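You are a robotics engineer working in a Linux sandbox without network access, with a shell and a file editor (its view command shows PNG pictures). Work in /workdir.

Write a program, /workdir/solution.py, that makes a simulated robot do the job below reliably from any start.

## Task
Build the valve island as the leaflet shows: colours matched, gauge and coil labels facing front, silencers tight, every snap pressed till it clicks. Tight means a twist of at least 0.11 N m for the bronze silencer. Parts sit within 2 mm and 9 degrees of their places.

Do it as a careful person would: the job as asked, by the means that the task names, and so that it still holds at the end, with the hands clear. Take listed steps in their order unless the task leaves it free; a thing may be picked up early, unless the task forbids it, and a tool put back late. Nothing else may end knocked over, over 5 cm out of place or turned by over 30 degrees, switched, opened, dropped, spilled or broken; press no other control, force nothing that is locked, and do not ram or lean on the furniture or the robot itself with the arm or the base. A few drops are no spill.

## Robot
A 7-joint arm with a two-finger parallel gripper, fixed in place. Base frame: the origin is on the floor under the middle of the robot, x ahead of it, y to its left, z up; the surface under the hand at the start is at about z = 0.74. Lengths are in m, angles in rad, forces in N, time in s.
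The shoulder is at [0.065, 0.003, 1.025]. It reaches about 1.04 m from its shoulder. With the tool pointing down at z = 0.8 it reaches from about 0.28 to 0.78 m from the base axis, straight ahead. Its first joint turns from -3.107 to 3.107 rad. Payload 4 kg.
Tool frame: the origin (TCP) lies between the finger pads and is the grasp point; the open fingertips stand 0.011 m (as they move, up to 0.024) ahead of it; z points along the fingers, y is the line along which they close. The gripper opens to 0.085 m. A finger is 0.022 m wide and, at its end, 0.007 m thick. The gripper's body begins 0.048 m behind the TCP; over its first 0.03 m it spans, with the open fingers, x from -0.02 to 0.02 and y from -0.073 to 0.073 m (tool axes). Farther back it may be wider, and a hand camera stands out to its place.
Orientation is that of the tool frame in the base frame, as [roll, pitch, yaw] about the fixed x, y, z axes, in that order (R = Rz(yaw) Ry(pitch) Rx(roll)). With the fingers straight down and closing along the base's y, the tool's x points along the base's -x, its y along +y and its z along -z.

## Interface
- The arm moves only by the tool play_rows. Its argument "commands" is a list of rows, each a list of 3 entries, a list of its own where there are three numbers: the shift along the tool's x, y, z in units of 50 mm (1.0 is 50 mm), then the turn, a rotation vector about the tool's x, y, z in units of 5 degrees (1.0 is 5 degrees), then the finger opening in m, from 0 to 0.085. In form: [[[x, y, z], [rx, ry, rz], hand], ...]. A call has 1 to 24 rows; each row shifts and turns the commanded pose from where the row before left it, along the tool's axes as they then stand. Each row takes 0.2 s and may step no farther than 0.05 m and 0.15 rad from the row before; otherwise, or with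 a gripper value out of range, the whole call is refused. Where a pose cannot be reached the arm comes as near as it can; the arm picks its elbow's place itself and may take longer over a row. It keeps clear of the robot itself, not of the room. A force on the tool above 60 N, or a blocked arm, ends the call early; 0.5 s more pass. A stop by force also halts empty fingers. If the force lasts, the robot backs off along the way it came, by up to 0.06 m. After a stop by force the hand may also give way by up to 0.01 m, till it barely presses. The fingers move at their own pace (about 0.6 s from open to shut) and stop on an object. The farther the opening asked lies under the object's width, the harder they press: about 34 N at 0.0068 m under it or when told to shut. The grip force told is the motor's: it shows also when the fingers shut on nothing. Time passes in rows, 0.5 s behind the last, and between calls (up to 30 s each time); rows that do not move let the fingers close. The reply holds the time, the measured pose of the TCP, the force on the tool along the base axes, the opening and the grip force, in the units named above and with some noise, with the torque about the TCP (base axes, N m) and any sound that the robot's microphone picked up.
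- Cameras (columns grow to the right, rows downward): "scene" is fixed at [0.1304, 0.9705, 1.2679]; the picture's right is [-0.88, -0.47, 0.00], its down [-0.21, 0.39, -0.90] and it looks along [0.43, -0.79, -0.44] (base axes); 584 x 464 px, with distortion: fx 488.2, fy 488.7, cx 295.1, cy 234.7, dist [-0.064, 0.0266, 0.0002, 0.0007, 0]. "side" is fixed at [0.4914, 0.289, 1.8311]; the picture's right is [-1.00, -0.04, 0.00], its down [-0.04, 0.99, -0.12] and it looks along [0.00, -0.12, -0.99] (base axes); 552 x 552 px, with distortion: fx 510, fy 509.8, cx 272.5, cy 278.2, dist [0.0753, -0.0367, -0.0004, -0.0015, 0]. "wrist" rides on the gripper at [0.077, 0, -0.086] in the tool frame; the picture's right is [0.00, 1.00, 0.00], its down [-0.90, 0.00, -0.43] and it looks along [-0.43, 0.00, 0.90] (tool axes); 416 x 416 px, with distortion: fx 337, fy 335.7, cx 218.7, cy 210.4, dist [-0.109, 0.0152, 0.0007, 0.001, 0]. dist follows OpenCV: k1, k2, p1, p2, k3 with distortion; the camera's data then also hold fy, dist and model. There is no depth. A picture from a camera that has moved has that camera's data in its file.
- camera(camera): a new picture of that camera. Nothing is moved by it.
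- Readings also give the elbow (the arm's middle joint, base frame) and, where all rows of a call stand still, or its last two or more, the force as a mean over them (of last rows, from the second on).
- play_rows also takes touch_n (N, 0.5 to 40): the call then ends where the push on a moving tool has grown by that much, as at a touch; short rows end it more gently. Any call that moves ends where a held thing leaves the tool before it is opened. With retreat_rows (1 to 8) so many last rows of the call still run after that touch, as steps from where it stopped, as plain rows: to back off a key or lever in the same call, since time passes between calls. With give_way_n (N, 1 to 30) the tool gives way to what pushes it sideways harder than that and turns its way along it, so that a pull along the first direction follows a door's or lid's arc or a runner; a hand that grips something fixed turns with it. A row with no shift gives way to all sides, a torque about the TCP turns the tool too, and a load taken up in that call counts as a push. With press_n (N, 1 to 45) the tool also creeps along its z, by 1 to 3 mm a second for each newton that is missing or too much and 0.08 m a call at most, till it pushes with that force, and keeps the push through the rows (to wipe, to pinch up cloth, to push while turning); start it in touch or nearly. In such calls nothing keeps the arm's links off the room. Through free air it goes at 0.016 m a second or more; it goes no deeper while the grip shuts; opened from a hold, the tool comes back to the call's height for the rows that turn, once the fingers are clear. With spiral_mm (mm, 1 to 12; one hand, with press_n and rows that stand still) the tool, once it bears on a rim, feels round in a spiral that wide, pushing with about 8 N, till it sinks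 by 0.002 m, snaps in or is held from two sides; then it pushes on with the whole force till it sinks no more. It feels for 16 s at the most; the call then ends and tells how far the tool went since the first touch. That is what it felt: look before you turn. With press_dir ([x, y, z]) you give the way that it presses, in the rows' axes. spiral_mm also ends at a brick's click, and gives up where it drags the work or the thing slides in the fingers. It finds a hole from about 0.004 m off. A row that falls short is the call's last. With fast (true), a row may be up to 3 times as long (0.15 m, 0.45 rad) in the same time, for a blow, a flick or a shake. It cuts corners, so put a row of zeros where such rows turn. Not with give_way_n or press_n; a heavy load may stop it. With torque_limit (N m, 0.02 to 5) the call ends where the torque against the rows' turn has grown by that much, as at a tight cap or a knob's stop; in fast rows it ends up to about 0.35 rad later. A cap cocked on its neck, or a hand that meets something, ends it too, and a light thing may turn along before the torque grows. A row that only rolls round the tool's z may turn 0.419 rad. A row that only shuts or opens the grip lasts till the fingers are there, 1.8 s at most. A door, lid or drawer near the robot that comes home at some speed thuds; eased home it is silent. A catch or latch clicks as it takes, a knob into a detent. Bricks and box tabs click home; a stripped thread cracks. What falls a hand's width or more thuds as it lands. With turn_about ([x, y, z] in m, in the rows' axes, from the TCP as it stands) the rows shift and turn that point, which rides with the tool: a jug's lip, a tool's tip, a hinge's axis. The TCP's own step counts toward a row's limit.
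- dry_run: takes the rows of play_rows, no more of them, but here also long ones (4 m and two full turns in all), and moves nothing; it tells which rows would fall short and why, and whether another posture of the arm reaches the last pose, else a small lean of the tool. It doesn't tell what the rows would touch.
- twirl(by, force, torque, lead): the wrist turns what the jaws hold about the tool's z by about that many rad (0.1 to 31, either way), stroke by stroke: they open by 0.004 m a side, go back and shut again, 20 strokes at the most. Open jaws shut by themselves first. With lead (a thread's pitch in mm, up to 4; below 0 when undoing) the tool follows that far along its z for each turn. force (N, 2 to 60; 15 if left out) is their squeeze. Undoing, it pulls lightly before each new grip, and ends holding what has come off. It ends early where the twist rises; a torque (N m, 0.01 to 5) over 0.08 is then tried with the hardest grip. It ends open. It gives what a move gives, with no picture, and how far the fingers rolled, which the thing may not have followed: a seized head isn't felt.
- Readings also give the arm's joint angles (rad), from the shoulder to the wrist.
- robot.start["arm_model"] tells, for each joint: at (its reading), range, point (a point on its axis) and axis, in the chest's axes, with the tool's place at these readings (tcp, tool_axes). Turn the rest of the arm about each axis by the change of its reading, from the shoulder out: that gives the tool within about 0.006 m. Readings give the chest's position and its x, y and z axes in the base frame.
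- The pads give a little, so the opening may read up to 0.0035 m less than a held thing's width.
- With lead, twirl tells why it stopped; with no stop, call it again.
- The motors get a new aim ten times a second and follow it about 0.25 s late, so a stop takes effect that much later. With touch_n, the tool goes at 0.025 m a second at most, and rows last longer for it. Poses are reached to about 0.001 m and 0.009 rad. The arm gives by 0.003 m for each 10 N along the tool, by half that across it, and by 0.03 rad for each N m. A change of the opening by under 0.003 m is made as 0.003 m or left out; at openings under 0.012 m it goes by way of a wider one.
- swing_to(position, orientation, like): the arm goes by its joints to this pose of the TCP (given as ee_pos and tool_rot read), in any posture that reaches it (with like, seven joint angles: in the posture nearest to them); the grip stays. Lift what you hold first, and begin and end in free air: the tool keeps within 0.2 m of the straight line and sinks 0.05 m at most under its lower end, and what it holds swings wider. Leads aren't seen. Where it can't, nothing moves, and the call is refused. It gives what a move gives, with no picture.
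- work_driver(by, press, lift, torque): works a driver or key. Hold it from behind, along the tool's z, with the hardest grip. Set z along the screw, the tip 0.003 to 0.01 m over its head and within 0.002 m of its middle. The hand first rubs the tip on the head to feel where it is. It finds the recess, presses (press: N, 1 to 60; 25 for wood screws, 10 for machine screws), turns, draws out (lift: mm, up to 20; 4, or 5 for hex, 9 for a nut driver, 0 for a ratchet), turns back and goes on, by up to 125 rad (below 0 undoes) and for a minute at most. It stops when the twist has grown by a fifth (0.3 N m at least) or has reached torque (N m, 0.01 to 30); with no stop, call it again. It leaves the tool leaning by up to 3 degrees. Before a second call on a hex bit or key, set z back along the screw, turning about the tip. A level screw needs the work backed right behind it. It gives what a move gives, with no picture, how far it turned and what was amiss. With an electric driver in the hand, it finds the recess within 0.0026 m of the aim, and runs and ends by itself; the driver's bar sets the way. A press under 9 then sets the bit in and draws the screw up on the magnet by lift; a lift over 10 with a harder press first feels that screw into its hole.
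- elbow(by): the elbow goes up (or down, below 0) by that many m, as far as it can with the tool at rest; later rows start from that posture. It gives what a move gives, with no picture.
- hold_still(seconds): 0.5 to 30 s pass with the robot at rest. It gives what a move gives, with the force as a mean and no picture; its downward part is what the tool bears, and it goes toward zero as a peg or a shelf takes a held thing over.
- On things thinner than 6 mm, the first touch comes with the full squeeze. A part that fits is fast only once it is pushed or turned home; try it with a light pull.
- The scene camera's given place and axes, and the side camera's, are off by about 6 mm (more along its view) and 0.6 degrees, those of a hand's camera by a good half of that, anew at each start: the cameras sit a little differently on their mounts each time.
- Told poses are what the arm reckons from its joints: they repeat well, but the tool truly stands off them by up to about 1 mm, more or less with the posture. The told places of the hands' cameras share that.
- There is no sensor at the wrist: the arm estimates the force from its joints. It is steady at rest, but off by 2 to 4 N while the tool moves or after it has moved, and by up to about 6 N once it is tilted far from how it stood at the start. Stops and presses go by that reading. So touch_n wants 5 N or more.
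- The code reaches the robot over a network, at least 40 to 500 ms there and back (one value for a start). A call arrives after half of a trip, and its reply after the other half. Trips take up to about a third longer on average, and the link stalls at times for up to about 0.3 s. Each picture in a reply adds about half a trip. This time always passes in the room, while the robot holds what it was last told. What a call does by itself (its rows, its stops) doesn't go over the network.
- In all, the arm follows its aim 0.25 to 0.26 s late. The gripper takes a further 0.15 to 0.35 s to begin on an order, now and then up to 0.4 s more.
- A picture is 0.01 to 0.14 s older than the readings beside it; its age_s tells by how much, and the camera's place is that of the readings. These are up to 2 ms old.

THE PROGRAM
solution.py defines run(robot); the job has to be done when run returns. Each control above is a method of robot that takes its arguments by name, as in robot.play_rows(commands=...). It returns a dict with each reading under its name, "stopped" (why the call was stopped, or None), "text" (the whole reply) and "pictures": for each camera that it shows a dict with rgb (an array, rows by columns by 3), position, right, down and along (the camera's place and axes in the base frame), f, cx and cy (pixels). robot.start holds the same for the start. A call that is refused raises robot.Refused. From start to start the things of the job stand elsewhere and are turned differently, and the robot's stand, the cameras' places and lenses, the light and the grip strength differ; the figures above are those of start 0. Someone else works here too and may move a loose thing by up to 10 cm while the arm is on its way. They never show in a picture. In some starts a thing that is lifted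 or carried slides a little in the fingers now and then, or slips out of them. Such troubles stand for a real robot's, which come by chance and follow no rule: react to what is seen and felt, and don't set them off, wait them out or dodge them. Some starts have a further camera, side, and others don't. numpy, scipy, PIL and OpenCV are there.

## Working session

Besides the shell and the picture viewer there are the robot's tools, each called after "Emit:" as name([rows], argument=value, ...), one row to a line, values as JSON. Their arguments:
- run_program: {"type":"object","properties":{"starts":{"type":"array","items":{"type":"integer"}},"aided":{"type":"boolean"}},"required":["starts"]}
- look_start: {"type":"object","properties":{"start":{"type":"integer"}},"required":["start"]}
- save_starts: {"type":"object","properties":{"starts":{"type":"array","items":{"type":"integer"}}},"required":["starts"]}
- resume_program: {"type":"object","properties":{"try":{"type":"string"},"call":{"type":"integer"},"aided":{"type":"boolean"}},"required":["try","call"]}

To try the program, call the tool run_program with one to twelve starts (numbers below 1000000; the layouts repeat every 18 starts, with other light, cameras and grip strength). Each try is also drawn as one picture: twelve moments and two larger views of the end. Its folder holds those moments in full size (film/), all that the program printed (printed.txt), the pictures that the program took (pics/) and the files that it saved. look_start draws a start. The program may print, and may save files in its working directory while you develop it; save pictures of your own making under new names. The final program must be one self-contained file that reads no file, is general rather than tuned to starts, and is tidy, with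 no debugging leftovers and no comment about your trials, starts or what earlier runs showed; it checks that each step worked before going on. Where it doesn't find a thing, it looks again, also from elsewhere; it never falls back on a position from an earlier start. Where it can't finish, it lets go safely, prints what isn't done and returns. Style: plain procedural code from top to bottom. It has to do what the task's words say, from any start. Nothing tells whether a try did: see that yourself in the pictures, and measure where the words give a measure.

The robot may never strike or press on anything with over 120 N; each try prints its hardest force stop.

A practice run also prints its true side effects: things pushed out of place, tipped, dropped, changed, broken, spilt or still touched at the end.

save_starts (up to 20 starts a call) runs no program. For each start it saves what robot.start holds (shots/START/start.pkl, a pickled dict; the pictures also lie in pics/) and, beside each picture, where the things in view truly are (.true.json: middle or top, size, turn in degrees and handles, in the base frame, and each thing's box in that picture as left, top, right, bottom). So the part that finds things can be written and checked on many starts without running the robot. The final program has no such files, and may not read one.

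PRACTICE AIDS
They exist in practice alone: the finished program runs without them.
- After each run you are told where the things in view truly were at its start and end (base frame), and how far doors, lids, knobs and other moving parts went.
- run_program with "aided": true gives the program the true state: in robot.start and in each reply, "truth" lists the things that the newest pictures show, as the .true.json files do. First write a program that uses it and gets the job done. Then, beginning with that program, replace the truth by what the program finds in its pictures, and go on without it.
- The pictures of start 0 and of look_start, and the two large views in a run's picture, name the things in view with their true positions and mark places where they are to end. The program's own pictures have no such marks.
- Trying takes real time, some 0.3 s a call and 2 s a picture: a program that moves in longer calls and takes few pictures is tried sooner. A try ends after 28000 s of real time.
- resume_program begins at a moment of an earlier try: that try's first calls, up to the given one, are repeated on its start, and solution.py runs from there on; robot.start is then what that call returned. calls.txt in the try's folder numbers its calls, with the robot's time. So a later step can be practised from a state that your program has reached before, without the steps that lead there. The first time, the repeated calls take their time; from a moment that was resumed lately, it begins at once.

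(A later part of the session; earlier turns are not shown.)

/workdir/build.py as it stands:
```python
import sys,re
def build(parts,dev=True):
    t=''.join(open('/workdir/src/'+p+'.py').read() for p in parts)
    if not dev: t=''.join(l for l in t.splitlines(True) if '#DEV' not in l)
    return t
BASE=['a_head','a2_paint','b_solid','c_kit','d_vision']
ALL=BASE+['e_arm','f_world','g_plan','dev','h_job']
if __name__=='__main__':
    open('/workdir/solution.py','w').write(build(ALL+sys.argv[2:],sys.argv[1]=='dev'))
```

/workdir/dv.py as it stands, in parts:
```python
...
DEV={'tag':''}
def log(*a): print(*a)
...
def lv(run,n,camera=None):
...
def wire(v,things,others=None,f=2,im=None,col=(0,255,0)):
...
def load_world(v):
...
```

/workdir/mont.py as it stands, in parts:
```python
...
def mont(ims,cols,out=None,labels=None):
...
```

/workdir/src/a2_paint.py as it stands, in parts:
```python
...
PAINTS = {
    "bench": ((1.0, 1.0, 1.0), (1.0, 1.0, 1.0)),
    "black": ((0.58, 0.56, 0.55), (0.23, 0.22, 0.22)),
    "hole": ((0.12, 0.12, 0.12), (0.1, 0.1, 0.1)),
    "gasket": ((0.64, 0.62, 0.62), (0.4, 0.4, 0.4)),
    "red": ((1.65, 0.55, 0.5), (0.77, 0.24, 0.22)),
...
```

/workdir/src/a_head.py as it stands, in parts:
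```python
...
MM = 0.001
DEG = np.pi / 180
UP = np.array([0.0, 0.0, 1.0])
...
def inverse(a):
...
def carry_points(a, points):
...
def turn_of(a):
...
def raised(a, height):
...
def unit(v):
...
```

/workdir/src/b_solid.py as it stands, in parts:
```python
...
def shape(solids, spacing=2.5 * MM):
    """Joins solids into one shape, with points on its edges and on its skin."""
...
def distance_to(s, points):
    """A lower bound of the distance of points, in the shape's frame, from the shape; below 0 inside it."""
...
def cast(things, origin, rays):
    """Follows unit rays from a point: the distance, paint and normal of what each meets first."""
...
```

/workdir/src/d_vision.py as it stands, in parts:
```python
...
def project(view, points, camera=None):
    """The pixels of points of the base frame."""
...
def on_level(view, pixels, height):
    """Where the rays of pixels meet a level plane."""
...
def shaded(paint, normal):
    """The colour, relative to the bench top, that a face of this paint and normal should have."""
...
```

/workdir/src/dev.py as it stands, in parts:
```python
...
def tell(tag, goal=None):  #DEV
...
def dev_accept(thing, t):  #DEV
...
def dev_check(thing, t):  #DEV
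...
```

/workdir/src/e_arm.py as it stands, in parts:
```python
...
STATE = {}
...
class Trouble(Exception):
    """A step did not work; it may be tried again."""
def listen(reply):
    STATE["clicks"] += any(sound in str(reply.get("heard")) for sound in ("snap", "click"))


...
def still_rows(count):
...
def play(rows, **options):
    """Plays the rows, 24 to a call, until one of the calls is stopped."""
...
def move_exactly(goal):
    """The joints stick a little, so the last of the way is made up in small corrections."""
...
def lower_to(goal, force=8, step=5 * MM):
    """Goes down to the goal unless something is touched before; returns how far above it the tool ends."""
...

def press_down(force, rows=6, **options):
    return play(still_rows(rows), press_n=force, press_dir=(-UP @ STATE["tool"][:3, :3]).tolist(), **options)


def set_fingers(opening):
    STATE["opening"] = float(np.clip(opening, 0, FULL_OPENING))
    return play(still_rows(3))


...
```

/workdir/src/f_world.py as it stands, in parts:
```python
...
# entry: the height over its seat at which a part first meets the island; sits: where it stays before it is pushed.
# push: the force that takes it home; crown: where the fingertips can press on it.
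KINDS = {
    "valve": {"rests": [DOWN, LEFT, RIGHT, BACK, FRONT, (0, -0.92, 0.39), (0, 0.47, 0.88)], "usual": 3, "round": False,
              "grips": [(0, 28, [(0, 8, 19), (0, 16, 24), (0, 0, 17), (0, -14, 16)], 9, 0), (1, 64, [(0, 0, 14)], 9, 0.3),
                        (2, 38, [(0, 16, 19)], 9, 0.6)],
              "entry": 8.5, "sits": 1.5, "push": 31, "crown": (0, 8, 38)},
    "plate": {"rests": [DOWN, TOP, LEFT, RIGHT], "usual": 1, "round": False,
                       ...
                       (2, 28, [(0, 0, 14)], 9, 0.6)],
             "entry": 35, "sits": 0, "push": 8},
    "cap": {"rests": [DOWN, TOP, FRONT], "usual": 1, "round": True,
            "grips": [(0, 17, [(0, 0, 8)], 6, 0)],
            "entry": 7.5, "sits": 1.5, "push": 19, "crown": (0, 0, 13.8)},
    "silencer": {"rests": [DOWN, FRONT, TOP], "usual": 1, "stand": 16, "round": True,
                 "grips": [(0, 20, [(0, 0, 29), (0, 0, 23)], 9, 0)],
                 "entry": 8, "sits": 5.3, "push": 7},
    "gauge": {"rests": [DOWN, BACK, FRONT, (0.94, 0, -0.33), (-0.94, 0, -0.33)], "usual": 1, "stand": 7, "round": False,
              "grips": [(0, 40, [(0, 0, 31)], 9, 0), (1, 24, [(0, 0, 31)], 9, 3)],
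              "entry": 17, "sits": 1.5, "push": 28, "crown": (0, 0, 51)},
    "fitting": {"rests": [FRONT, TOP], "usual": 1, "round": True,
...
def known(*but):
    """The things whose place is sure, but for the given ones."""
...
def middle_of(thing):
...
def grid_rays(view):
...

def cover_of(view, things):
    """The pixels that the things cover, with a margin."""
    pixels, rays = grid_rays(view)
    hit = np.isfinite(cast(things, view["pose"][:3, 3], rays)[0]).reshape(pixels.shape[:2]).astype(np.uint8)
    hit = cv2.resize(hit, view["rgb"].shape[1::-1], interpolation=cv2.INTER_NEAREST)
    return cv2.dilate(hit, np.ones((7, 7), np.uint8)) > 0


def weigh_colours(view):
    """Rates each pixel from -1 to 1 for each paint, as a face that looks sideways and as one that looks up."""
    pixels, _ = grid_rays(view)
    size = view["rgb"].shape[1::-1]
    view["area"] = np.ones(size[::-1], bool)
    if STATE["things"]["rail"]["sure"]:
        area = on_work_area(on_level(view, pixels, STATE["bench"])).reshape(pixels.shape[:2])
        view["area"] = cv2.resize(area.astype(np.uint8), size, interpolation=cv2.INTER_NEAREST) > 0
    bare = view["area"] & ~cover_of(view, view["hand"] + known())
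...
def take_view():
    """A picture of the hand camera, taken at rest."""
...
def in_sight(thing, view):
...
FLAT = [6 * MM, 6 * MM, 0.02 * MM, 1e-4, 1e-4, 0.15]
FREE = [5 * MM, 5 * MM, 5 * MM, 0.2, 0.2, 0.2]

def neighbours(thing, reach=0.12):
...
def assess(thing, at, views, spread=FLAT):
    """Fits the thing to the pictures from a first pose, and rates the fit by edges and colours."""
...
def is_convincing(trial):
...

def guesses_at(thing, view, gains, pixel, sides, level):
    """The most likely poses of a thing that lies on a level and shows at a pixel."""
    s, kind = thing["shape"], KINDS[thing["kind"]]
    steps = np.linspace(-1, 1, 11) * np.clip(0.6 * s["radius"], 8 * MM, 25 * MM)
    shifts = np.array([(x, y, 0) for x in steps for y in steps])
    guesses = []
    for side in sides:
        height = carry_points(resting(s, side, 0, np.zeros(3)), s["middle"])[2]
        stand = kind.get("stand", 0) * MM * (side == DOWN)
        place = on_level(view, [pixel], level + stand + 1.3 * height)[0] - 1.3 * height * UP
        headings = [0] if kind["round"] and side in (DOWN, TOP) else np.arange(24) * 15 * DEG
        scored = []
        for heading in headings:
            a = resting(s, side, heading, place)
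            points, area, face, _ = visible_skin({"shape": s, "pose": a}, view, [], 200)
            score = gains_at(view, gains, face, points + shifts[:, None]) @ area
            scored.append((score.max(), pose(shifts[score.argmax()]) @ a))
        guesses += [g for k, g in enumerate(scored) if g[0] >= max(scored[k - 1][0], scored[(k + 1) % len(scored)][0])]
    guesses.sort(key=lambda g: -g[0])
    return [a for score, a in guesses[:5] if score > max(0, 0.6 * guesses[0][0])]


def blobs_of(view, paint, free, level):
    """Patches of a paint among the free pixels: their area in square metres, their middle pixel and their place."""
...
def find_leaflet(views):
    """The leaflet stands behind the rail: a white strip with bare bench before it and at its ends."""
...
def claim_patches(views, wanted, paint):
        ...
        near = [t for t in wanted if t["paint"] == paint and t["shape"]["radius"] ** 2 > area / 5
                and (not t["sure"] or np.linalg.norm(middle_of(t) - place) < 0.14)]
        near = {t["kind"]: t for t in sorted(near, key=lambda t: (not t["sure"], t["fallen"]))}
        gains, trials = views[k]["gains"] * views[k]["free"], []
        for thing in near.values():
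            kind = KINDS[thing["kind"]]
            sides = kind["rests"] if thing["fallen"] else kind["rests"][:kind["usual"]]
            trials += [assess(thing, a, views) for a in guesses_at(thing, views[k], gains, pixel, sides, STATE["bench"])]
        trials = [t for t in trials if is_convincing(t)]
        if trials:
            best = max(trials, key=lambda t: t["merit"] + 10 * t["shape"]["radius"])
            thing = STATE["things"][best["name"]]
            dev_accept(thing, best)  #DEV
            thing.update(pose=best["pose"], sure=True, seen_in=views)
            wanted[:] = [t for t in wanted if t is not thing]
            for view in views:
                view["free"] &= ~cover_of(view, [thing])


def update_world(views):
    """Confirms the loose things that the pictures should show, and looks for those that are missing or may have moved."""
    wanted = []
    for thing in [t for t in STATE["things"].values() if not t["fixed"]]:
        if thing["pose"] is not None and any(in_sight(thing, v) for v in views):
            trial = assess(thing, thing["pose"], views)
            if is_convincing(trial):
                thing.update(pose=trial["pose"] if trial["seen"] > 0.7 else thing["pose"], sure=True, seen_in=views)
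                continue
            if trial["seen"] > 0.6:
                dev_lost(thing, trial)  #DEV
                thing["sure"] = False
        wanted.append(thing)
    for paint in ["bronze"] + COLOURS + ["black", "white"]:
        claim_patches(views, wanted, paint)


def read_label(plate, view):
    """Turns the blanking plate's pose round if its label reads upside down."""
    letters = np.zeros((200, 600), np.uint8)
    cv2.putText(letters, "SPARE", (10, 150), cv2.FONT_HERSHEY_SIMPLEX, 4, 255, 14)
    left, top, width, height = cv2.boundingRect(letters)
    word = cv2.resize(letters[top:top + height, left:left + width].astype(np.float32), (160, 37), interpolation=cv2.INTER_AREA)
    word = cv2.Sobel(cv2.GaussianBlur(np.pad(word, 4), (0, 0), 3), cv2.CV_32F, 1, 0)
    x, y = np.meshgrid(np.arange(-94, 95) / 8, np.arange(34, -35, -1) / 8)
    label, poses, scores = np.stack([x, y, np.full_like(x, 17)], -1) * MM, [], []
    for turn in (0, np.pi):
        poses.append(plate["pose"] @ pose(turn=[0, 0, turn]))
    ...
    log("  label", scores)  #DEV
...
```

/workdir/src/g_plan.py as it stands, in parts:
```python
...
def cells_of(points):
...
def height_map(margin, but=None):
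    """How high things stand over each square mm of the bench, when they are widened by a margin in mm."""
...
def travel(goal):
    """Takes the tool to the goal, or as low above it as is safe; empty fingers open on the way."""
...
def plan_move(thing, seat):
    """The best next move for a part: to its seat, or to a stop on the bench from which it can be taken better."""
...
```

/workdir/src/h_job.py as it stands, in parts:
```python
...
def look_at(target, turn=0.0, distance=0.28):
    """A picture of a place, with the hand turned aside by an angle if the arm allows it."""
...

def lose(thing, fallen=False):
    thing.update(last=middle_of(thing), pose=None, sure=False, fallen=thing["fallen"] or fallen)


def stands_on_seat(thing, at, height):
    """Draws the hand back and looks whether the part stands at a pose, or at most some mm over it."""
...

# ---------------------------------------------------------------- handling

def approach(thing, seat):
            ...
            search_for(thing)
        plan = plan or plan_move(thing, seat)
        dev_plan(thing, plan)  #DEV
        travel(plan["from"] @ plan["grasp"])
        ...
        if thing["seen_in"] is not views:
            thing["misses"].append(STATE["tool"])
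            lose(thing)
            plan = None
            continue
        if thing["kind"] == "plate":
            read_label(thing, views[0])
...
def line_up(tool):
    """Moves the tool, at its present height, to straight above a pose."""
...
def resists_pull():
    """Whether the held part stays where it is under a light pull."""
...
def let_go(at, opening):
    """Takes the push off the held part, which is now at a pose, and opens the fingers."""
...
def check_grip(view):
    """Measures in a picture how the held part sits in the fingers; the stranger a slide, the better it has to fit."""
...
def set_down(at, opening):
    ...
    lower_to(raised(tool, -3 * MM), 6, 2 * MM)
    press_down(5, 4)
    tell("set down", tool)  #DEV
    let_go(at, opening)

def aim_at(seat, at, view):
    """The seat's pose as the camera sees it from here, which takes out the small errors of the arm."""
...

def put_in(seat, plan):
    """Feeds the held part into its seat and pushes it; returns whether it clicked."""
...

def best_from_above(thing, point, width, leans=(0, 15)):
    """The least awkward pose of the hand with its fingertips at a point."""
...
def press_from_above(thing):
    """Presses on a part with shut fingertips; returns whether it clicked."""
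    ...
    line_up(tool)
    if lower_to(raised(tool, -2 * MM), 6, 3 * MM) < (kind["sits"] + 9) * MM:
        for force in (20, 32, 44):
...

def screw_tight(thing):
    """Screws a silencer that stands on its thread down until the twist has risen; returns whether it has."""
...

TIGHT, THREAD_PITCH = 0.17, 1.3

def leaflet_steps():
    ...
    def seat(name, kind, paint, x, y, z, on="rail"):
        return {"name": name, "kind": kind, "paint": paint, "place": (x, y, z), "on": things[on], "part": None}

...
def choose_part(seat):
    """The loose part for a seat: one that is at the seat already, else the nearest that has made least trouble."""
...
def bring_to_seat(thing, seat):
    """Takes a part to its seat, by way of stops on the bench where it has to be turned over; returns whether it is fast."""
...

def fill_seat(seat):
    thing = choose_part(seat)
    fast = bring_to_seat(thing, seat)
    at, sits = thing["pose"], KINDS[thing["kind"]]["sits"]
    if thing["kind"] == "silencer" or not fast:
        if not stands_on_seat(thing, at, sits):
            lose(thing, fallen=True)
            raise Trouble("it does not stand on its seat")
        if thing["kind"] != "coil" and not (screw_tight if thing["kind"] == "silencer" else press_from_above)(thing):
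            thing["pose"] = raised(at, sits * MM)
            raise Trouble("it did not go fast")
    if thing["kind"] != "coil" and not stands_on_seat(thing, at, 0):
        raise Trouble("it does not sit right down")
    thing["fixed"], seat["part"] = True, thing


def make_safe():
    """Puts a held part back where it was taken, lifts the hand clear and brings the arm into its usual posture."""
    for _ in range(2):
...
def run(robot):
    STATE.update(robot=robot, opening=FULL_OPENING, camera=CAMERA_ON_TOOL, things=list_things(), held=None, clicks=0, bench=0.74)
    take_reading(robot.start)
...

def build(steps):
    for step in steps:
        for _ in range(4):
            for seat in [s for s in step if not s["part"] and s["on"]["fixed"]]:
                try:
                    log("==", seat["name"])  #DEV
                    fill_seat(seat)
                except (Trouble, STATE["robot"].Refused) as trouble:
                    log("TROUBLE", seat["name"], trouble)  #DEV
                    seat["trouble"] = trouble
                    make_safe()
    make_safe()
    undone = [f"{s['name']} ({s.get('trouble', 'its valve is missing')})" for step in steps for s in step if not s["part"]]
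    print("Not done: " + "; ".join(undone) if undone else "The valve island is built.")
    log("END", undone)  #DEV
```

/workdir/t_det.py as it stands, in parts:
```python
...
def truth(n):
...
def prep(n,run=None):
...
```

```bash
cd /workdir && grep -n "coil on the green valve" -m1 -A32 runs/012_start33/log.txt | cut -c1-260; echo; grep "== push-in" -A40 runs/012_start30/log.txt | head -60 | cut -c1-220
```

```text
152:[504s v39] == coil on the green valve
153-[504s v39]   plan coil 3 [0.4815 0.2778 0.7543] cost 1.7 w36 tip [ 0. -5. 18.] h51 l0 o48 -> home h-90 l0 o48
154-[508s v40]   plan coil 3 [0.482  0.2776 0.7543] cost 1.6 w36 tip [ 0. -5. 18.] h51 l0 o48 -> home h-90 l0 o48
155-[514s v40]     down [ 0.1  0.3 -0.2] F [0. 2. 1.] w 48.4 0.0  
156-[516s v40]     shut [ 0.2  0.3 -0.2] F [0. 2. 0.] w 36.1 27.5  
157-[524s v41]   grip 0.97 [-0.2  0.4 -0.2] [ 0.1 -0.2  0.1] w 0.0361 [0.97 0.93 0.91 0.9  0.91 0.23]
158-[524s v41]   aim 0.86 [0.0561 0.3947 0.0003]
159-[532s v41]     before [ 0.3  0.  39.4] F [-0.  1. -1.] w 36.1 26.9  
160-[534s v41]     touch [ 0.2 -0.3 34.2] F [0. 1. 1.] w 36.1 26.9  stop
161-[535s v41]     bears [ 0.  -0.4 28.8] F [ 0.  1. -1.] w 36.1 26.7  
162-[554s v41]     spiral [-1.1 -1.6  0.5] F [ 4. 11.  7.] w 36.1 27.2 {'the tool went since the first touch': [-0.0011, -0.0012, 0.0]} 
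163-[556s v41]    . pop  w 0.0361 [0.6144, 0.0463, 0.8373]
164-[561s v42]   grip 1.05 [-0.2  0.   0. ] [ 0.1 -0.8 -0. ] w 0.0361 [1.05 0.95 0.92 0.92 0.91 0.29]
165-[561s v42]   aim 0.07 [ 0.4758 -0.3357  0.    ]
166-[569s v42]     before [ 0.3  0.5 38.7] F [-0.  2.  1.] w 36.1 26.2  
167-[571s v42]     touch [ 0.4 -0.3 20.6] F [-1.  1.  1.] w 36.1 26.6  stop
168-[573s v42]     bears [ 0.7 -0.3 20.5] F [-2.  1.  6.] w 36.1 26.8  
169-[585s v42]    .  stopped in row 6: it sank and bears again, or is held from two sides; the commanded pose is now the measured one w 0.0361 [0.6165, 0.0557, 0.8435]
170-[585s v42]     spiral [-0.4  5.9  8.4] F [ 0. -1.  1.] w 36.1 26.7 {'the tool went since the first touch': [-0.0013, 0.0064, -0.0121]} stop
171-[586s v42]     eased  F [ 0. -1.  2.] w 36.1 27.4  
172-[594s v43]   check e/c/s 0.16 0.09 0.94 [-0.7  0.   0.5] [-0.3 -0.4 -0.1]
173-[600s v44]   check e/c/s 0.06 -0.26 0.94 [-0.5  0.2  0.6] [-0.1 -0.4 -2.9]
174-[606s v45]   check e/c/s 0.13 0.14 0.94 [0.9 0.2 0.3] [-0.6  0.7 -6.6]
175-[606s v45] TROUBLE coil on the green valve it does not stand on its seat
176-[608s v45] == coil on the blue valve
177-[608s v45]   plan coil 1 [ 0.4512 -0.1886  0.7543] cost 0.4 w24 tip [ 0. -0. 13.] h-32 l-0 o36 -> home h0 l0 o36
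178-[612s v46]   plan coil 1 [ 0.4501 -0.1895  0.7543] cost 0.4 w24 tip [ 0. -0. 13.] h-32 l-0 o36 -> home h0 l0 o36
179-[619s v46]     down [-0.1 -0.2  0.2] F [-1.  1.  0.] w 35.6 0.0  
180-[621s v46]     shut [-0.1 -0.3  0.5] F [-1.  0.  0.] w 24.1 28.3  
181-[627s v47]   grip 0.81 [-0.2  0.2  0.1] [ 0.  -0.5  0. ] w 0.0241 [0.81 0.72 0.72 0.25 0.7  0.19]
182-[627s v47]   aim 0.92 [-0.0954 -0.0115  0.0002]
183-[635s v47]     before [ 0.5  0.3 38.4] F [-1.  0. -1.] w 24.1 28.3  
184-[639s v47]     touch [-0.2  0.   0. ] F [0. 1. 1.] w 24.1 27.7  stop

[1183s v67] == push-in fitting
[1183s v67]   plan fitting [0.762  0.0967 0.7498] cost 8.0 w18 tip [ 0.  0. 12.] h59 l30 o30 -> home h-75 l-60 o30
[1196s v68]   plan fitting [0.7616 0.0971 0.7498] cost 7.9 w18 tip [ 0.  0. 12.] h59 l30 o30 -> home h-75 l-60 o30
[1208s v68]     down [-0.4 -0.2 -0.1] F [ 1. -1. -2.] w 30.8 0.1  
[1209s v68]     shut [-0.2 -0.4 -0. ] F [ 1. -1. -2.] w 18.8 37.8  
[1209s v68]   detour
[1219s v69]   grip 0.95 [ 0.   0.1 -0.1] [ 0.   0.1 -0. ] w 0.0188 [0.95 0.88 0.36 0.35 0.85 0.22]
[1219s v69]   aim 0.8 [ 0.0799 -0.7499 -0.0034]
[1227s v69]     before [ 0.3 -0.  20.9] F [ 0.  1. -1.] w 18.8 37.9  
[1229s v69]     touch [-0.1  0.4 12. ] F [-0.  0.  1.] w 18.8 38.0  stop
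[1231s v69]     bears [ 0.1 -0.1 10.9] F [-2. -0.  6.] w 18.8 38.2  
[1233s v69]     eased  F [-0.  0.  2.] w 18.8 37.9  
[1240s v70]   check e/c/s 0.09 -0.36 0.84 [1.9 0.3 2.5] [-0.2  1.3 -0.8]
[1240s v70]   detour
[1247s v71]   check e/c/s 0.16 0.47 1.00 [ 1.4 -1.6  3.6] [-1.7  1.3 -0.3]
[1253s v72]   check e/c/s 0.73 0.97 1.00 [ 2.4 -0.5  8.9] [0.7 3.1 0.3]
[1253s v72] TROUBLE push-in fitting it does not stand on its seat
[1255s v72] == gauge
[1255s v72]   plan gauge [ 0.7642 -0.0307  0.7814] cost 2.4 w40 tip [ 0.  2. 22.] h-0 l15 o52 -> home h-0 l15 o47
[1259s v73]   plan gauge [ 0.7646 -0.0306  0.7814] cost 2.3 w40 tip [ 0.  2. 22.] h0 l15 o52 -> home h-0 l15 o47
[1264s v73]     down [ 0.4 -0.8 -0.8] F [ 1. -2. -1.] w 52.0 0.1  
[1266s v73]     shut [0.6 0.1 0.1] F [ 1. -1. -0.] w 40.0 31.7  
[1272s v74]   grip 0.84 [-0.1  0.1  0.1] [ 0.  -0.5  0. ] w 0.04 [0.84 0.76 0.73 0.24 0.73 0.73]
[1272s v74]   aim 0.66 [0.0272 0.3841 0.    ]
[1280s v74]     before [-0.  -0.1 21.1] F [ 2.  0. -2.] w 40.0 32.0  
[1283s v74]     touch [ 0.1 -0.3  1.2] F [ 1. -1. -0.] w 40.0 31.5  stop
[1285s v74]     bears [ 0.2 -0.2  1. ] F [-1. -1.  6.] w 40.0 32.1  
[1287s v74]     press 18.2 [0.5 0.1 0.4] F [-5. -2. 17.] w 40.0 31.4  
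[1289s v74]    . snap  w 0.04 [0.6535, 0.0536, 0.8141]
[1289s v74]     press 28 [-0.  -0.2 -0.8] F [-11.  -2.  27.] w 40.0 31.5  
[1290s v74]     eased  F [ 0. -2.  2.] w 39.6 31.4  
[1298s v75]   check e/c/s 0.60 0.97 1.00 [0.2 0.3 0.4] [ 0.5  0.5 -0. ]
[1298s v75] == push-in fitting
[1378s v89] TROUBLE push-in fitting it was not found
[1380s v89] == push-in fitting
[1458s v103] TROUBLE push-in fitting it was not found
[1460s v103] == push-in fitting
[1539s v117] TROUBLE push-in fitting it was not found
[1543s v117] END ['push-in fitting (it was not found)']
```

```bash
cd /workdir && python - <<'E'
p='src/e_arm.py'; t=open(p).read()
t=t.replace('''    STATE["clicks"] += any(sound in str(reply.get("heard")) for sound in ("snap", "click"))
''','''    heard = str(reply.get("heard"))
    STATE["clicks"] += "snap" in heard or "click" in heard
    STATE["pops"] += "pop" in heard
''')
a=t.index('def press_down('); b=t.index('def set_fingers(')
t=t[:a]+'''def press_down(force, rows=6, slant=0.33, **options):
    """Pushes straight down. The arm bends outward under a load, so it has to creep on a slant towards the shoulder."""
    inward = unit((STATE["shoulder"] - STATE["tool"][:3, 3]) * [1, 1, 0])
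    way = unit(slant * inward - UP) @ STATE["tool"][:3, :3]
    return play(still_rows(rows), press_n=force, press_dir=way.tolist(), **options)


def sink(force):
    """Lets the tool sink under a light push until something bears it."""
    for _ in range(5):
        height = STATE["tool"][2, 3]
        press_down(force, 5, slant=0)
        if height - STATE["tool"][2, 3] < 1 * MM:
            return


'''+t[b:]
open(p,'w').write(t)

p='src/f_world.py'; t=open(p).read()
t=t.replace('''def guesses_at(''','''def collides(trial):
    """Whether a thing at this pose would lie within another."""
    points = carry_points(trial["pose"], trial["shape"]["skin"])
    return any(np.mean(distance_to(t["shape"], carry_points(inverse(t["pose"]), points)) < -2 * MM) > 0.03
               for t in neighbours(trial, trial["shape"]["radius"]) if "stand" not in KINDS[trial["kind"]] or t["kind"] != "holder")


def guesses_at(''')
t=t.replace('''        trials = [t for t in trials if is_convincing(t)]
''','''        trials = [t for t in trials if is_convincing(t) and (not t["sure"] or t["seen"] > 0.8 and t["merit"] > 1.4) and not collides(t)]
''')
t=t.replace('''def update_world(views):''','''def lose(thing, fallen=False):
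    thing.update(last=middle_of(thing), pose=None, sure=False, fallen=thing["fallen"] or fallen)


def update_world(views):''')
t=t.replace('''                thing["sure"] = False
''','''                thing["sure"] = False
                if trial["colours"] < -0.3:
                    lose(thing)
''')
open(p,'w').write(t)

p='src/h_job.py'; t=open(p).read()
a=t.index('def lose('); b=t.index('# ---------------------------------------------------------------- handling')
t=t[:a]+'''def look_in_seat(thing, at, height):
    """Draws the hand back and looks how a part stands in its seat; returns whether it is at most some mm over its place."""
    kind = KINDS[thing["kind"]]
    travel(STATE["tool"])
    views = [take_view()]
    for turn in (50 * DEG, -50 * DEG, None):
        heights = [height / 2] if turn else np.arange(0, kind["entry"], 4)
        trial = max((assess(thing, raised(at, h * MM), views, SEATED) for h in heights), key=lambda t: t["merit"])
        off = inverse(at) @ trial["pose"]
        angle = np.arccos(min(1, off[2, 2])) if kind["round"] else np.linalg.norm(turn_of(off))
        dev_check(dict(thing, pose=at), trial)  #DEV
        if is_convincing(trial) and np.linalg.norm(off[:2, 3]) < 2 * MM and off[2, 3] < (height + 2) * MM and angle < 7 * DEG:
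            thing["pose"] = raised(at, np.clip(off[2, 3], 0, height * MM))
            return True
        if turn:
            views = views[-1:] + [look_at(middle_of(trial), turn, 0.18)]
    if not is_convincing(trial):
        lose(thing, fallen=True)
        raise Trouble("it is not in its seat")
    thing["pose"] = trial["pose"]
    return False


'''+t[b:]
t=t.replace('''            thing["misses"].append(STATE["tool"])
            lose(thing)
            plan = None
''','''            thing["misses"].append(STATE["tool"])
            if thing["pose"] is not None:
                lose(thing)
            plan = None
''')
t=t.replace('''        plan = plan or plan_move(thing, seat)
''','''        if not plan and thing["misses"]:
            update_world([look_at(middle_of(thing))])
        plan = plan or plan_move(thing, seat)
''') if False else t
a=t.index('def put_in('); b=t.index('def best_from_above(')
t=t[:a]+'''def feed_in(kind, tool):
    """Lowers the held part into its seat, feeling round for it where it meets a rim; returns whether it has entered."""
    before = raised(tool, (kind["entry"] + 4) * MM)
    if lower_to(before) < 2 * MM:
        move_exactly(before)
        tell("before", tool)  #DEV
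        lower_to(raised(tool, -3 * MM), 6, 3 * MM)
    tell("touch", tool)  #DEV
    sink(7)
    tell("bears", tool)  #DEV
    limit = max((kind["entry"] + kind["sits"]) / 2, kind["entry"] - 4) * MM
    if (STATE["tool"] - tool)[2, 3] > limit:
        if "sank" in str(press_down(10, slant=0, spiral_mm=5)["stopped"]):
            limit = kind["entry"] * MM
        tell("spiral", tool)  #DEV
    return -4 * MM < (STATE["tool"] - tool)[2, 3] < limit


def push_home(forces):
    """Pushes harder and harder until it clicks."""
    clicks = STATE["clicks"]
    for force in forces:
        if STATE["clicks"] == clicks:
            press_down(force)
            tell(f"press {force}")  #DEV


def put_in(seat, plan):
    """Feeds the held part into its seat and pushes it; returns whether it clicked."""
    thing, clicks = STATE["held"], STATE["clicks"]
    kind = KINDS[thing["kind"]]
    for _ in range(3):
        travel(plan["to"] @ inverse(thing["in_hand"]))
        view = take_view()
        check_grip(view)
        tool = aim_at(seat, plan["to"], view) @ inverse(thing["in_hand"])
        line_up(tool)
        if feed_in(kind, tool) or STATE["clicks"] > clicks:
            if STATE["clicks"] == clicks and tool[2, 2] < -np.cos(33 * DEG):
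                push_home(kind["push"])
            let_go(plan["to"], plan["release"])
            return STATE["clicks"] > clicks
        press_down(2, 3)
        if resists_pull():
            let_go(plan["to"], plan["release"])
            return False
    raise Trouble("it did not go into its seat")


'''+t[b:]
a=t.index('    if lower_to(raised(tool, -2 * MM), 6, 3 * MM) < (kind["sits"] + 9) * MM:'); b=t.index('def screw_tight(')
t=t[:a]+'''    if lower_to(raised(tool, -2 * MM), 6, 3 * MM) < 9 * MM:
        sink(7)
        tell("fingertips", tool)  #DEV
        push_home((20, 32, 44))
        press_down(2, 3)
    return STATE["clicks"] > clicks


'''+t[b:]
t=t.replace('''    press_down(5, 4)
    tell("set down"''','''    sink(5)
    tell("set down"''')
a=t.index('def fill_seat('); b=t.index('def make_safe(')
t=t[:a]+'''def fill_seat(seat):
    thing = choose_part(seat)
    kind = KINDS[thing["kind"]]
    fast = bring_to_seat(thing, seat)
    at = thing["pose"]
    if thing["kind"] == "silencer":
        if not (look_in_seat(thing, at, kind["sits"]) and screw_tight(thing)):
            raise Trouble("it did not screw tight")
    elif kind["push"] and not fast:
        look_in_seat(thing, at, kind["sits"])
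        if not press_from_above(thing):
            raise Trouble("it did not click")
    if not look_in_seat(thing, at, 0):
        raise Trouble("it does not sit right down")
    thing["fixed"], seat["part"] = True, thing


'''+t[b:]
t=t.replace('"on": things[on], "part": None}','"on": things[on], "part": None, "tries": 0}')
t=t.replace('held=None, clicks=0, bench=0.74)','held=None, clicks=0, pops=0, bench=0.74)')
a=t.index('def build(steps):')
t=t[:a]+'''def build(steps):
    seats = sum(steps, [])
    while True:
        step = next((step for step in steps if not all(s["part"] for s in step)), [])
        seat = min((s for s in step if not s["part"]), key=lambda s: s["tries"], default=None)
        if seat is None or seat["tries"] == TRIES:
            break
        seat["tries"], pops = seat["tries"] + 1, STATE["pops"]
        try:
            log("==", seat["name"])  #DEV
            fill_seat(seat)
        except (Trouble, STATE["robot"].Refused) as trouble:
            log("TROUBLE", seat["name"], trouble)  #DEV
            seat["trouble"] = trouble
            make_safe()
        for below in [s for s in seats if s["part"] is seat["on"] and STATE["pops"] > pops]:
            below["part"]["fixed"], below["part"], below["trouble"] = False, None, "it came loose"
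    make_safe()
    undone = [s["name"] + (f" ({s['trouble']})" if "trouble" in s else "") for s in seats if not s["part"]]
    print("Not done: " + "; ".join(undone) if undone else "The valve island is built.")
    log("END", undone)  #DEV
'''
t=t.replace('TIGHT, THREAD_PITCH = 0.17, 1.3','TIGHT, THREAD_PITCH, TRIES = 0.17, 1.3, 5')
open(p,'w').write(t)

p='src/f_world.py'; t=open(p).read()
t=t.replace('"push": 31,','"push": (24, 33),').replace('"sits": 0, "push": 8}','"sits": 0, "push": ()}').replace('"push": 19,','"push": (14, 21),').replace('"push": 7}','"push": ()}').replace('"push": 28,','"push": (21, 30),')
t=t.replace("# push: the force that takes it home;","# push: the forces that are tried to take it home;")
t=t.replace('''FREE = [5 * MM''','''SEATED = [1 * MM, 1 * MM, 3 * MM, 0.03, 0.03, 0.1]
FREE = [5 * MM''')
open(p,'w').write(t)
for p in ['src/x_res.py','dv.py']:
    t=open(p).read(); t=t.replace('clicks=0','clicks=0,pops=0'); open(p,'w').write(t)
E
grep -n '"push"' src/*.py; cat t_det.py
```

```text
src/f_world.py:14:              "entry": 8.5, "sits": 1.5, "push": (24, 33), "crown": (0, 8, 38)},
src/f_world.py:18:              "entry": 8.5, "sits": 1.5, "push": (24, 33), "crown": (0, 0, 17)},
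src/f_world.py:22:             "entry": 35, "sits": 0, "push": ()},
src/f_world.py:25:            "entry": 7.5, "sits": 1.5, "push": (14, 21), "crown": (0, 0, 13.8)},
src/f_world.py:28:                 "entry": 8, "sits": 5.3, "push": ()},
src/f_world.py:31:              "entry": 17, "sits": 1.5, "push": (21, 30), "crown": (0, 0, 51)},
src/f_world.py:34:                "entry": 17, "sits": 5.5, "push": (21, 30), "crown": (0, 0, 28)},
src/h_job.py:240:                push_home(kind["push"])
src/h_job.py:347:    elif kind["push"] and not fast:
exec(open('/workdir/dv.py').read())
import json,time
_src=open('/workdir/src/x_exp.py').read()
VERB=False
def dev_accept(thing,t):
    if VERB: print("  found", thing["name"], middle_of(t), "up", t["pose"][2, :3].round(2), "yaw", round(np.arctan2(t["pose"][1, 0], t["pose"][0, 0]) / DEG), "e/c/s", round(t["edges"], 2), round(t["colours"], 2), round(t["seen"], 2))
    thing["ecs"]=tuple(round(float(t[k]),2) for k in ("edges","colours","seen"))
def dev_lost(thing,t): print("  lost", thing["name"], middle_of(t), "e/c/s", round(t["edges"], 2), round(t["colours"], 2), round(t["seen"], 2))
def truth(n):
    out={}
    for f in glob.glob(f'/workdir/shots/{n%18}/pics/000_*.true.json'):
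        for t in json.load(open(f))['things']: out[(t['name'],tuple(t['centre']))]=t
    return list(out.values())
def prep(n,run=None):
    run=run or f'/workdir/runs/009_start{n}'
    st=pickle.load(open(f'/workdir/shots/{n%18}/start.pkl','rb'))
    STATE.update(opening=FULL_OPENING, camera=CAMERA_ON_TOOL, things=list_things(), held=None, bench=0.74)
    measure_arm(st)
    cf=f'/tmp/cal_{os.path.basename(run)}.pkl'
    rail=STATE['things']['rail']
    if os.path.exists(cf): STATE['camera'],rail['pose']=pickle.load(open(cf,'rb'))
    else:
        vs=[lv(run,k,CAMERA_ON_TOOL) for k in range(1,7)]
        for v in vs: weigh_colours(v)
        find_rail(vs)
        cs=[lv(run,k,CAMERA_ON_TOOL) for k in range(7,12)]
        for v in cs: weigh_colours(v)
        calibrate(cs)
        pickle.dump((STATE['camera'],rail['pose']),open(cf,'wb'))
    rail['sure']=True;STATE['bench']=rail['pose'][2,3]
    vs=[lv(run,k,STATE['camera']) for k in range(1,12)]
    for v in vs: weigh_colours(v)
    return vs
def kind_of(name):
    for k in ('valve','plate','cap','coil','silencer','gauge'):
        if name.endswith(k): return k
def compare(n):
    tr=truth(n);out=[]
    for t in STATE['things'].values():
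        if t['kind'] in('rail','leaflet'): continue
        if t['pose'] is None: out.append(f"MISSING {t['name']}"); continue
        c=[q for q in tr if kind_of(q['name'])==t['kind'] and (t['kind'] not in('valve','cap') or q['name'].startswith(t['paint']))]
        if not c: out.append(f"{t['name']} {middle_of(t).round(3)} {t.get('ecs')}");continue
        q=min(c,key=lambda q:np.linalg.norm(q['centre']-middle_of(t)))
        d=(middle_of(t)-q['centre'])*1000; yaw=np.arctan2(t['pose'][1,0],t['pose'][0,0])/DEG
        dy=0 if KINDS[t['kind']]['round'] or q['tilt']>5 else wrapped((yaw-q['yaw'])*DEG)/DEG
        if t['kind']=='plate': dy=wrapped(2*dy*DEG)/2/DEG
        if np.linalg.norm(d)>2 or abs(dy)>3 or q['tilt']>5 or sum(t['ecs'][:2])<1.3: out.append(f"{t['name']} d={d.round(1)} dyaw={dy:.0f} tilt={q['tilt']} {t['ecs']}")
    return out
def pic(vs,out='v/a.png',ks=range(6),f=1.5):
    mont([wire(v,known(),v['hand'],f=f)[::-1,::-1] for v in [vs[k] for k in ks]],3,out)
if __name__=='__main__':
    for n in map(int,sys.argv[1:]):
        t0=time.time();vs=prep(n);t1=time.time()
        find_leaflet(vs[:6]);t2=time.time()
        update_world(vs);t3=time.time()
        L=inverse(on_rail(0,0,0))@STATE['things']['leaflet']['pose']
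        print('==',n,f'{t1-t0:.1f} {t2-t1:.1f} {t3-t2:.1f}','leaflet',L[:3,3].round(3),(turn_of(L)/DEG).round(1)[2])
        for l in compare(n): print('   ',l)
        pickle.dump({k:t['pose'] for k,t in STATE['things'].items()},open(f'/tmp/world{n}.pkl','wb'))
```

```bash
cd /workdir && python - <<'E'
p='src/f_world.py'; t=open(p).read()
a=t.index('def cover_of('); b=t.index('def weigh_colours(')
t=t[:a]+'''def cover_of(view, things, like=None):
    """The pixels that the things cover, with a margin; given a paint, only those where they look like it."""
    pixels, rays = grid_rays(view)
    depth, paint, normal = cast(things, view["pose"][:3, 3], rays)
    hit = np.isfinite(depth)
    if like:
        hit &= np.abs(np.log(shaded(paint, normal)[:, None] / PAINTS[like])).max(2).min(1) < 0.55
    hit = cv2.resize(hit.reshape(pixels.shape[:2]).astype(np.uint8), view["rgb"].shape[1::-1], interpolation=cv2.INTER_NEAREST)
    return cv2.dilate(hit, np.ones((7, 7), np.uint8)) > 0


'''+t[b:]
t=t.replace('''    steps = np.linspace(-1, 1, 11) * np.clip(0.6 * s["radius"], 8 * MM, 25 * MM)
''','''    steps = np.linspace(-1, 1, 13) * min(0.85 * s["radius"], 25 * MM)
''')
t=t.replace('''def read_label(''','''def levels_under(view, pixel, heights):
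    """The heights of the surfaces on which a thing that shows at a pixel may lie."""
    places = np.vstack([on_level(view, [pixel], STATE["bench"] + z * MM) for z in range(8, 104, 6)])
    x, y = cells_of(places).T
    gap = places[:, 2] - heights[y, x]
    return STATE["bench"] + 6 * MM * np.unique(np.round((heights[y, x] - STATE["bench"])[(gap > 0) & (gap < 30 * MM)] / (6 * MM)))


def find_fallen(thing, views):
    """Looks for a part in any pose, also on top of other things, where the pictures have its colour and nothing known has."""
    paint = "blue" if thing["kind"] == "fitting" else thing["paint"]
    heights, blobs, trials = height_map(1, thing), [], []
    for view in views:
        view["free"] = view["area"] & ~cover_of(view, view["hand"]) & ~cover_of(view, known(), paint)
        blobs += [(view, *blob) for blob in blobs_of(view, paint, view["free"], STATE["bench"] + 15 * MM)]
    for view, _, pixel, _ in sorted(blobs, key=lambda b: -b[1])[:6]:
        for level in levels_under(view, pixel, heights):
            for guess in guesses_at(thing, view, view["gains"] * view["free"], pixel, KINDS[thing["kind"]]["rests"], level):
                trial = assess(thing, guess, views, FREE)
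                if trial["merit"] > 0.4:
                    trials.append(assess(thing, trial["pose"], views, FREE))
        trials = [t for t in trials if is_convincing(t) and not collides(t)]
        if any(t["merit"] > 1.5 for t in trials):
            break
    if trials:
        best = max(trials, key=lambda t: t["merit"])
        dev_accept(thing, best)  #DEV
        thing.update(pose=best["pose"], sure=True, seen_in=views)


def read_label(''')
open(p,'w').write(t)
E
cat > t_fall.py <<'E'
exec(open('dv.py').read()); exec(open('src/dev.py').read())
def log(*a): print(*a)
import time
run='/workdir/runs/012_start33'
vs=[load_world(lv(run,n)) for n in (43,44,45)]
T=STATE['things']
for n in ('green valve','coil 3'): T[n].update(pose=None,sure=False,fixed=False,fallen=True)
for n in ('green valve','coil 3'):
    t=time.time(); find_fallen(T[n],vs); print(time.time()-t)
print([t for t in vs[2]['d']['truth'] if 'green clamp' in t['name'] or 'solenoid' in t['name']])
mont([wire(v,[T[n] for n in ('green valve','coil 3') if T[n]['sure']],v['hand']+known(),f=1.5) for v in vs],3,'v/a.png')
E
python t_fall.py; python t_det.py 1 2 6 8 10 12 14 15 16 17 2>&1 | grep -v "holder\|fitting\|tilt=90"
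```

```text
  found green valve [0.6285 0.028  0.8027] up [-0.31 -0.01  0.95] yaw -90 e/c/s 0.77 0.89 1.00
2.6561288833618164
  found coil 3 [0.6043 0.0676 0.7837] up [-0.    0.02 -1.  ] yaw 80 e/c/s 0.82 0.88 1.00
3.030712842941284
[{'name': 'black solenoid coil', 'centre': [0.604, 0.067, 0.784], 'size': [0.024, 0.036, 0.028], 'yaw': -99.0, 'tilt': 0, 'foot_top_z': [0.77, 0.798]}, {'name': 'black solenoid coil', 'centre': [0.616, 0.142, 0.808], 'size': [0.024, 0.036, 0.028], 'yaw': -90.0, 'tilt': 0, 'foot_top_z': [0.794, 0.822]}, {'name': 'black solenoid coil', 'centre': [0.616, 0.096, 0.808], 'size': [0.024, 0.036, 0.028], 'yaw': -91.0, 'tilt': 0, 'foot_top_z': [0.794, 0.822]}, {'name': 'black solenoid coil', 'centre': [0.45, -0.189, 0.754], 'size': [0.024, 0.036, 0.028], 'yaw': -122.0, 'tilt': 0, 'foot_top_z': [0.74, 0.768]}, {'name': 'green clamp valve', 'centre': [0.628, 0.028, 0.802], 'size': [0.028, 0.064, 0.059], 'yaw': -90.0, 'tilt': 18, 'foot_top_z': [0.77, 0.835]}]
== 1 1.6 4.1 8.7 leaflet [0.023 0.177 0.   ] 2.3
== 2 1.6 4.1 8.7 leaflet [0.09  0.222 0.   ] 7.0
== 6 1.4 4.0 8.2 leaflet [-0.064  0.207  0.   ] 9.2
== 8 1.4 4.1 9.3 leaflet [0.07  0.217 0.   ] -2.2
== 10 1.4 4.0 9.5 leaflet [-0.095  0.205  0.   ] -8.0
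    gauge d=[-0.7  0.5 -0.2] dyaw=-1 tilt=0 (0.61, 0.64, 1.0)
    blanking plate d=[-0.   2.   0.4] dyaw=-1 tilt=0 (0.8, 0.89, 1.0)
    coil 1 d=[ 0.2  2.3 -0.1] dyaw=0 tilt=0 (0.85, 0.91, 1.0)
== 12 1.4 4.1 8.5 leaflet [0.083 0.218 0.   ] -1.2
    silencer 1 d=[ 1.3 -1.   1.6] dyaw=0 tilt=0 (0.88, 0.97, 1.0)
    coil 2 d=[ 1.8 -0.5  0.8] dyaw=-1 tilt=0 (0.84, 0.92, 1.0)
== 14 1.4 4.1 9.5 leaflet [-0.082  0.237 -0.   ] -6.4
== 15 1.5 4.1 9.7 leaflet [-0.111  0.169  0.   ] -0.7
    blue valve d=[0.9 1.5 1. ] dyaw=-0 tilt=0 (0.91, 1.01, 1.0)
    gauge d=[0.2 2.  0.5] dyaw=0 tilt=0 (0.7, 0.74, 1.0)
    blanking plate d=[1.1 1.7 1. ] dyaw=0 tilt=0 (0.93, 0.91, 1.0)
== 16 1.5 4.1 8.2 leaflet [0.059 0.252 0.   ] 0.1
    coil 3 d=[10.8 -1.2  0.5] dyaw=180 tilt=0 (0.53, 0.68, 1.0)
== 17 1.5 4.2 8.2 leaflet [-0.03   0.217  0.   ] 3.2
    red valve d=[2.4 0.6 0.2] dyaw=2 tilt=0 (0.83, 0.84, 1.0)
    coil 1 d=[ 2.5 -0.3 -0.3] dyaw=-1 tilt=0 (0.99, 0.94, 1.0)
    coil 2 d=[ 2.2  0.4 -0.3] dyaw=0 tilt=0 (0.94, 0.94, 1.0)
```

View /workdir/v/a.png

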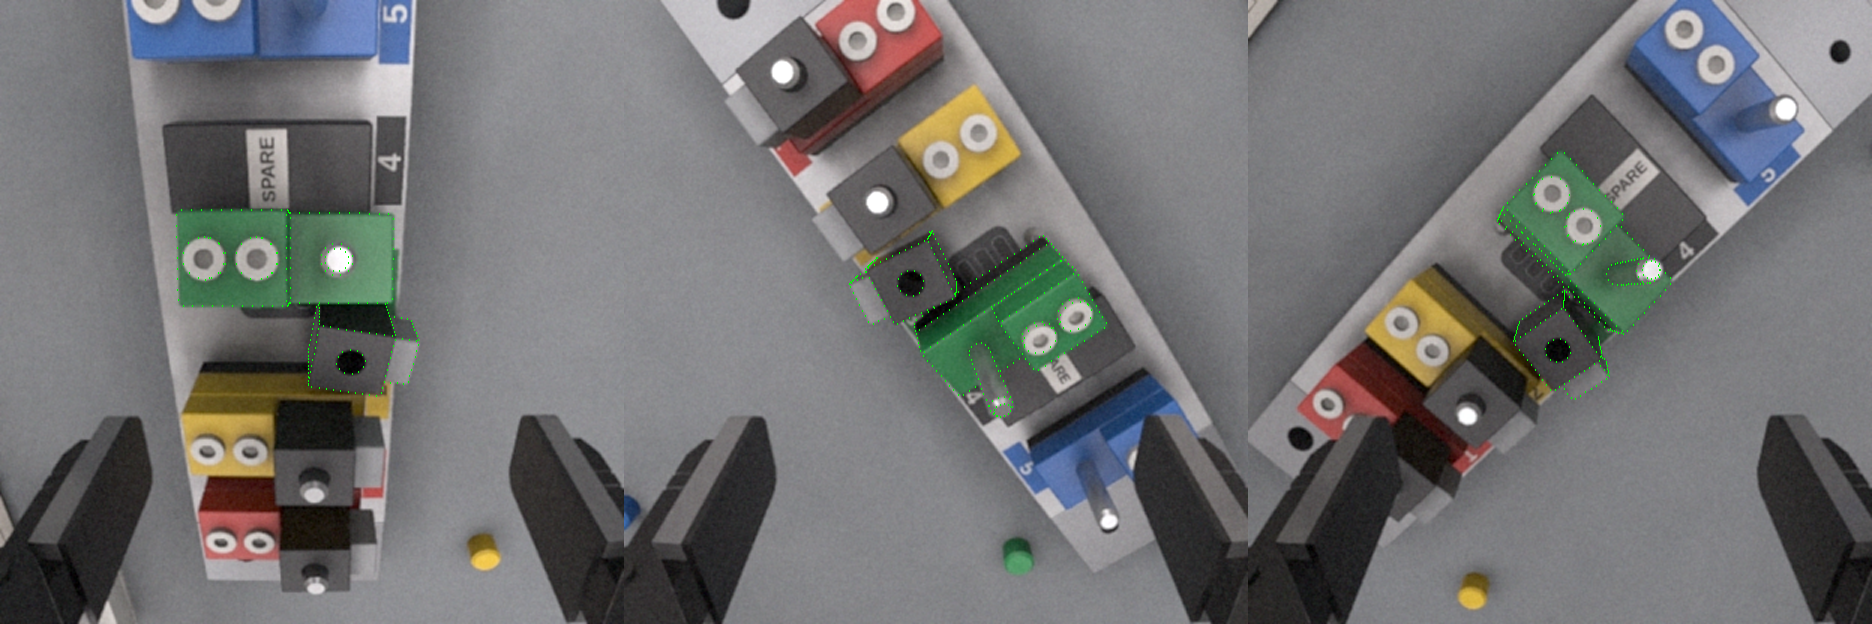

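```bash
cd /workdir && cat > /tmp/t16.py <<'E'
import sys; sys.argv=['x']
exec(open('/workdir/t_det.py').read().split("if __name__")[0])
vs=prep(16); find_leaflet(vs[:6])
_g=guesses_at
def guesses_at(thing,view,gains,pixel,sides,level):
    r=_g(thing,view,gains,pixel,sides,level)
    if thing['kind']=='coil':
        print('guess',view['n'],pixel.round())
        for a in r:
            t=assess(thing,a,vs); print('    ',a[:3,3],round(np.arctan2(a[1,0],a[0,0])/DEG),'->',t['pose'][:3,3],round(np.arctan2(t['pose'][1,0],t['pose'][0,0])/DEG),round(t['edges'],2),round(t['colours'],2))
    return r
update_world(vs)
print([q for q in truth(16) if q['name'].endswith('coil')])
c=STATE['things']['coil 3']; ims=[]
for v in vs:
    if in_sight(c,v):
        p=project(v,middle_of(c)).astype(int); im=wire(v,[c],v['hand'],f=4); x,y=np.clip(p-45,0,416-90)*4; ims.append(im[y:y+360,x:x+360])
mont(ims,4,'v/a.png')
E
python /tmp/t16.py | tail -32; ls start0/pics; ls pics v | head -50
```

```text
guess 3 [30. 71.]
     [ 0.5356 -0.062   0.7405] -120 -> [ 0.5361 -0.059   0.7405] -122 0.92 0.92
     [ 0.5361 -0.0602  0.7405] 150 -> [ 0.5366 -0.0591  0.7405] 152 0.62 0.76
     [ 0.5342 -0.0607  0.7405] 60 -> [ 0.5362 -0.0591  0.7405] 57 0.63 0.69
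     [ 0.5336 -0.0595  0.7405] 90 -> [ 0.5362 -0.0591  0.7405] 59 0.62 0.69
     [ 0.5374 -0.0625  0.7405] -30 -> [ 0.5364 -0.0597  0.7405] -30 0.57 0.77
guess 2 [306. 249.]
     [ 0.3175 -0.0626  0.7405] -135 -> [ 0.3164 -0.064   0.7405] -132 0.42 0.67
     [ 0.2923 -0.0375  0.7405] 45 -> [ 0.2904 -0.0412  0.7405] 50 0.27 0.5
     [ 0.314  -0.0641  0.7405] 180 -> [ 0.3152 -0.0639  0.7405] -176 0.19 0.55
     [ 0.3201 -0.0621  0.7405] -30 -> [ 0.3208 -0.0595  0.7405] -35 0.34 0.48
guess 3 [ 13. 174.]
     [ 0.4135 -0.0138  0.7405] -105 -> [ 0.4135 -0.0125  0.7405] -101 0.32 0.7
     [ 0.4124 -0.0124  0.7405] 135 -> [ 0.4125 -0.0137  0.7405] 148 0.27 0.67
     [ 0.411  -0.0089  0.7405] 90 -> [ 0.4149 -0.0054  0.7405] 81 0.53 0.68
     [ 0.4148 -0.0119  0.7405] -30 -> [ 0.4156 -0.0058  0.7405] -19 0.46 0.84
guess 6 [109. 361.]
     [0.4505 0.5276 0.7405] 0 -> [0.4504 0.5286 0.7405] 3 0.85 0.88
     [0.4505 0.5286 0.7405] 180 -> [0.4503 0.5288 0.7405] -178 0.76 0.64
     [0.4518 0.5299 0.7405] -90 -> [0.4501 0.5287 0.7405] -90 0.68 0.63
guess 5 [315. 103.]
     [ 0.7384 -0.0401  0.7405] 15 -> [ 0.7353 -0.0371  0.7405] 12 0.15 0.0
     [ 0.7391 -0.0438  0.7405] 120 -> [ 0.7382 -0.044   0.7405] 122 0.1 -0.14
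     [ 0.7337 -0.0377  0.7405] -90 -> [ 0.7352 -0.0345  0.7405] -90 0.27 -0.12
     [ 0.7359 -0.0412  0.7405] -135 -> [ 0.7328 -0.0408  0.7405] -136 0.13 -0.22
guess 2 [ 10. 195.]
     [0.3853 0.3401 0.7405] 120 -> [0.3864 0.3429 0.7405] 120 0.26 0.76
     [0.3858 0.3427 0.7405] -135 -> [0.3864 0.3481 0.7405] -122 0.97 0.97
     [0.3858 0.3424 0.7405] -45 -> [0.3862 0.3473 0.7405] -35 0.54 0.8
     [0.3871 0.3438 0.7405] -75 -> [0.3876 0.346  0.7405] -71 0.28 0.8
     [0.3853 0.345  0.7405] 60 -> [0.3863 0.3481 0.7405] 59 0.57 0.81
[{'name': 'black solenoid coil', 'centre': [0.451, 0.523, 0.754], 'size': [0.024, 0.036, 0.028], 'yaw': 2.0, 'tilt': 0, 'foot_top_z': [0.74, 0.768], 'box': [227, 380, 257, 416]}, {'name': 'black solenoid coil', 'centre': [0.382, 0.35, 0.754], 'size': [0.024, 0.036, 0.028], 'yaw': -121.0, 'tilt': 0, 'foot_top_z': [0.74, 0.768], 'box': [338, 324, 364, 354]}, {'name': 'black solenoid coil', 'centre': [0.409, -0.005, 0.754], 'size': [0.024, 0.036, 0.028], 'yaw': -99.0, 'tilt': 0, 'foot_top_z': [0.74, 0.768], 'box': [404, 231, 427, 251]}, {'name': 'black solenoid coil', 'centre': [0.531, -0.057, 0.754], 'size': [0.024, 0.036, 0.028], 'yaw': -122.0, 'tilt': 0, 'foot_top_z': [0.74, 0.768], 'box': [358, 209, 376, 227]}]
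000_scene.json
000_scene.png
000_side.json
000_side.png
000_wrist.json
000_wrist.png
pics:

v:
a.png
b.png
det1.png
det10.png
det12.png
det14.png
det15.png
det16.png
det17.png
det2.png
det6.png
det8.png
scene0.png
scene1.png
side0.png
side1.png
```

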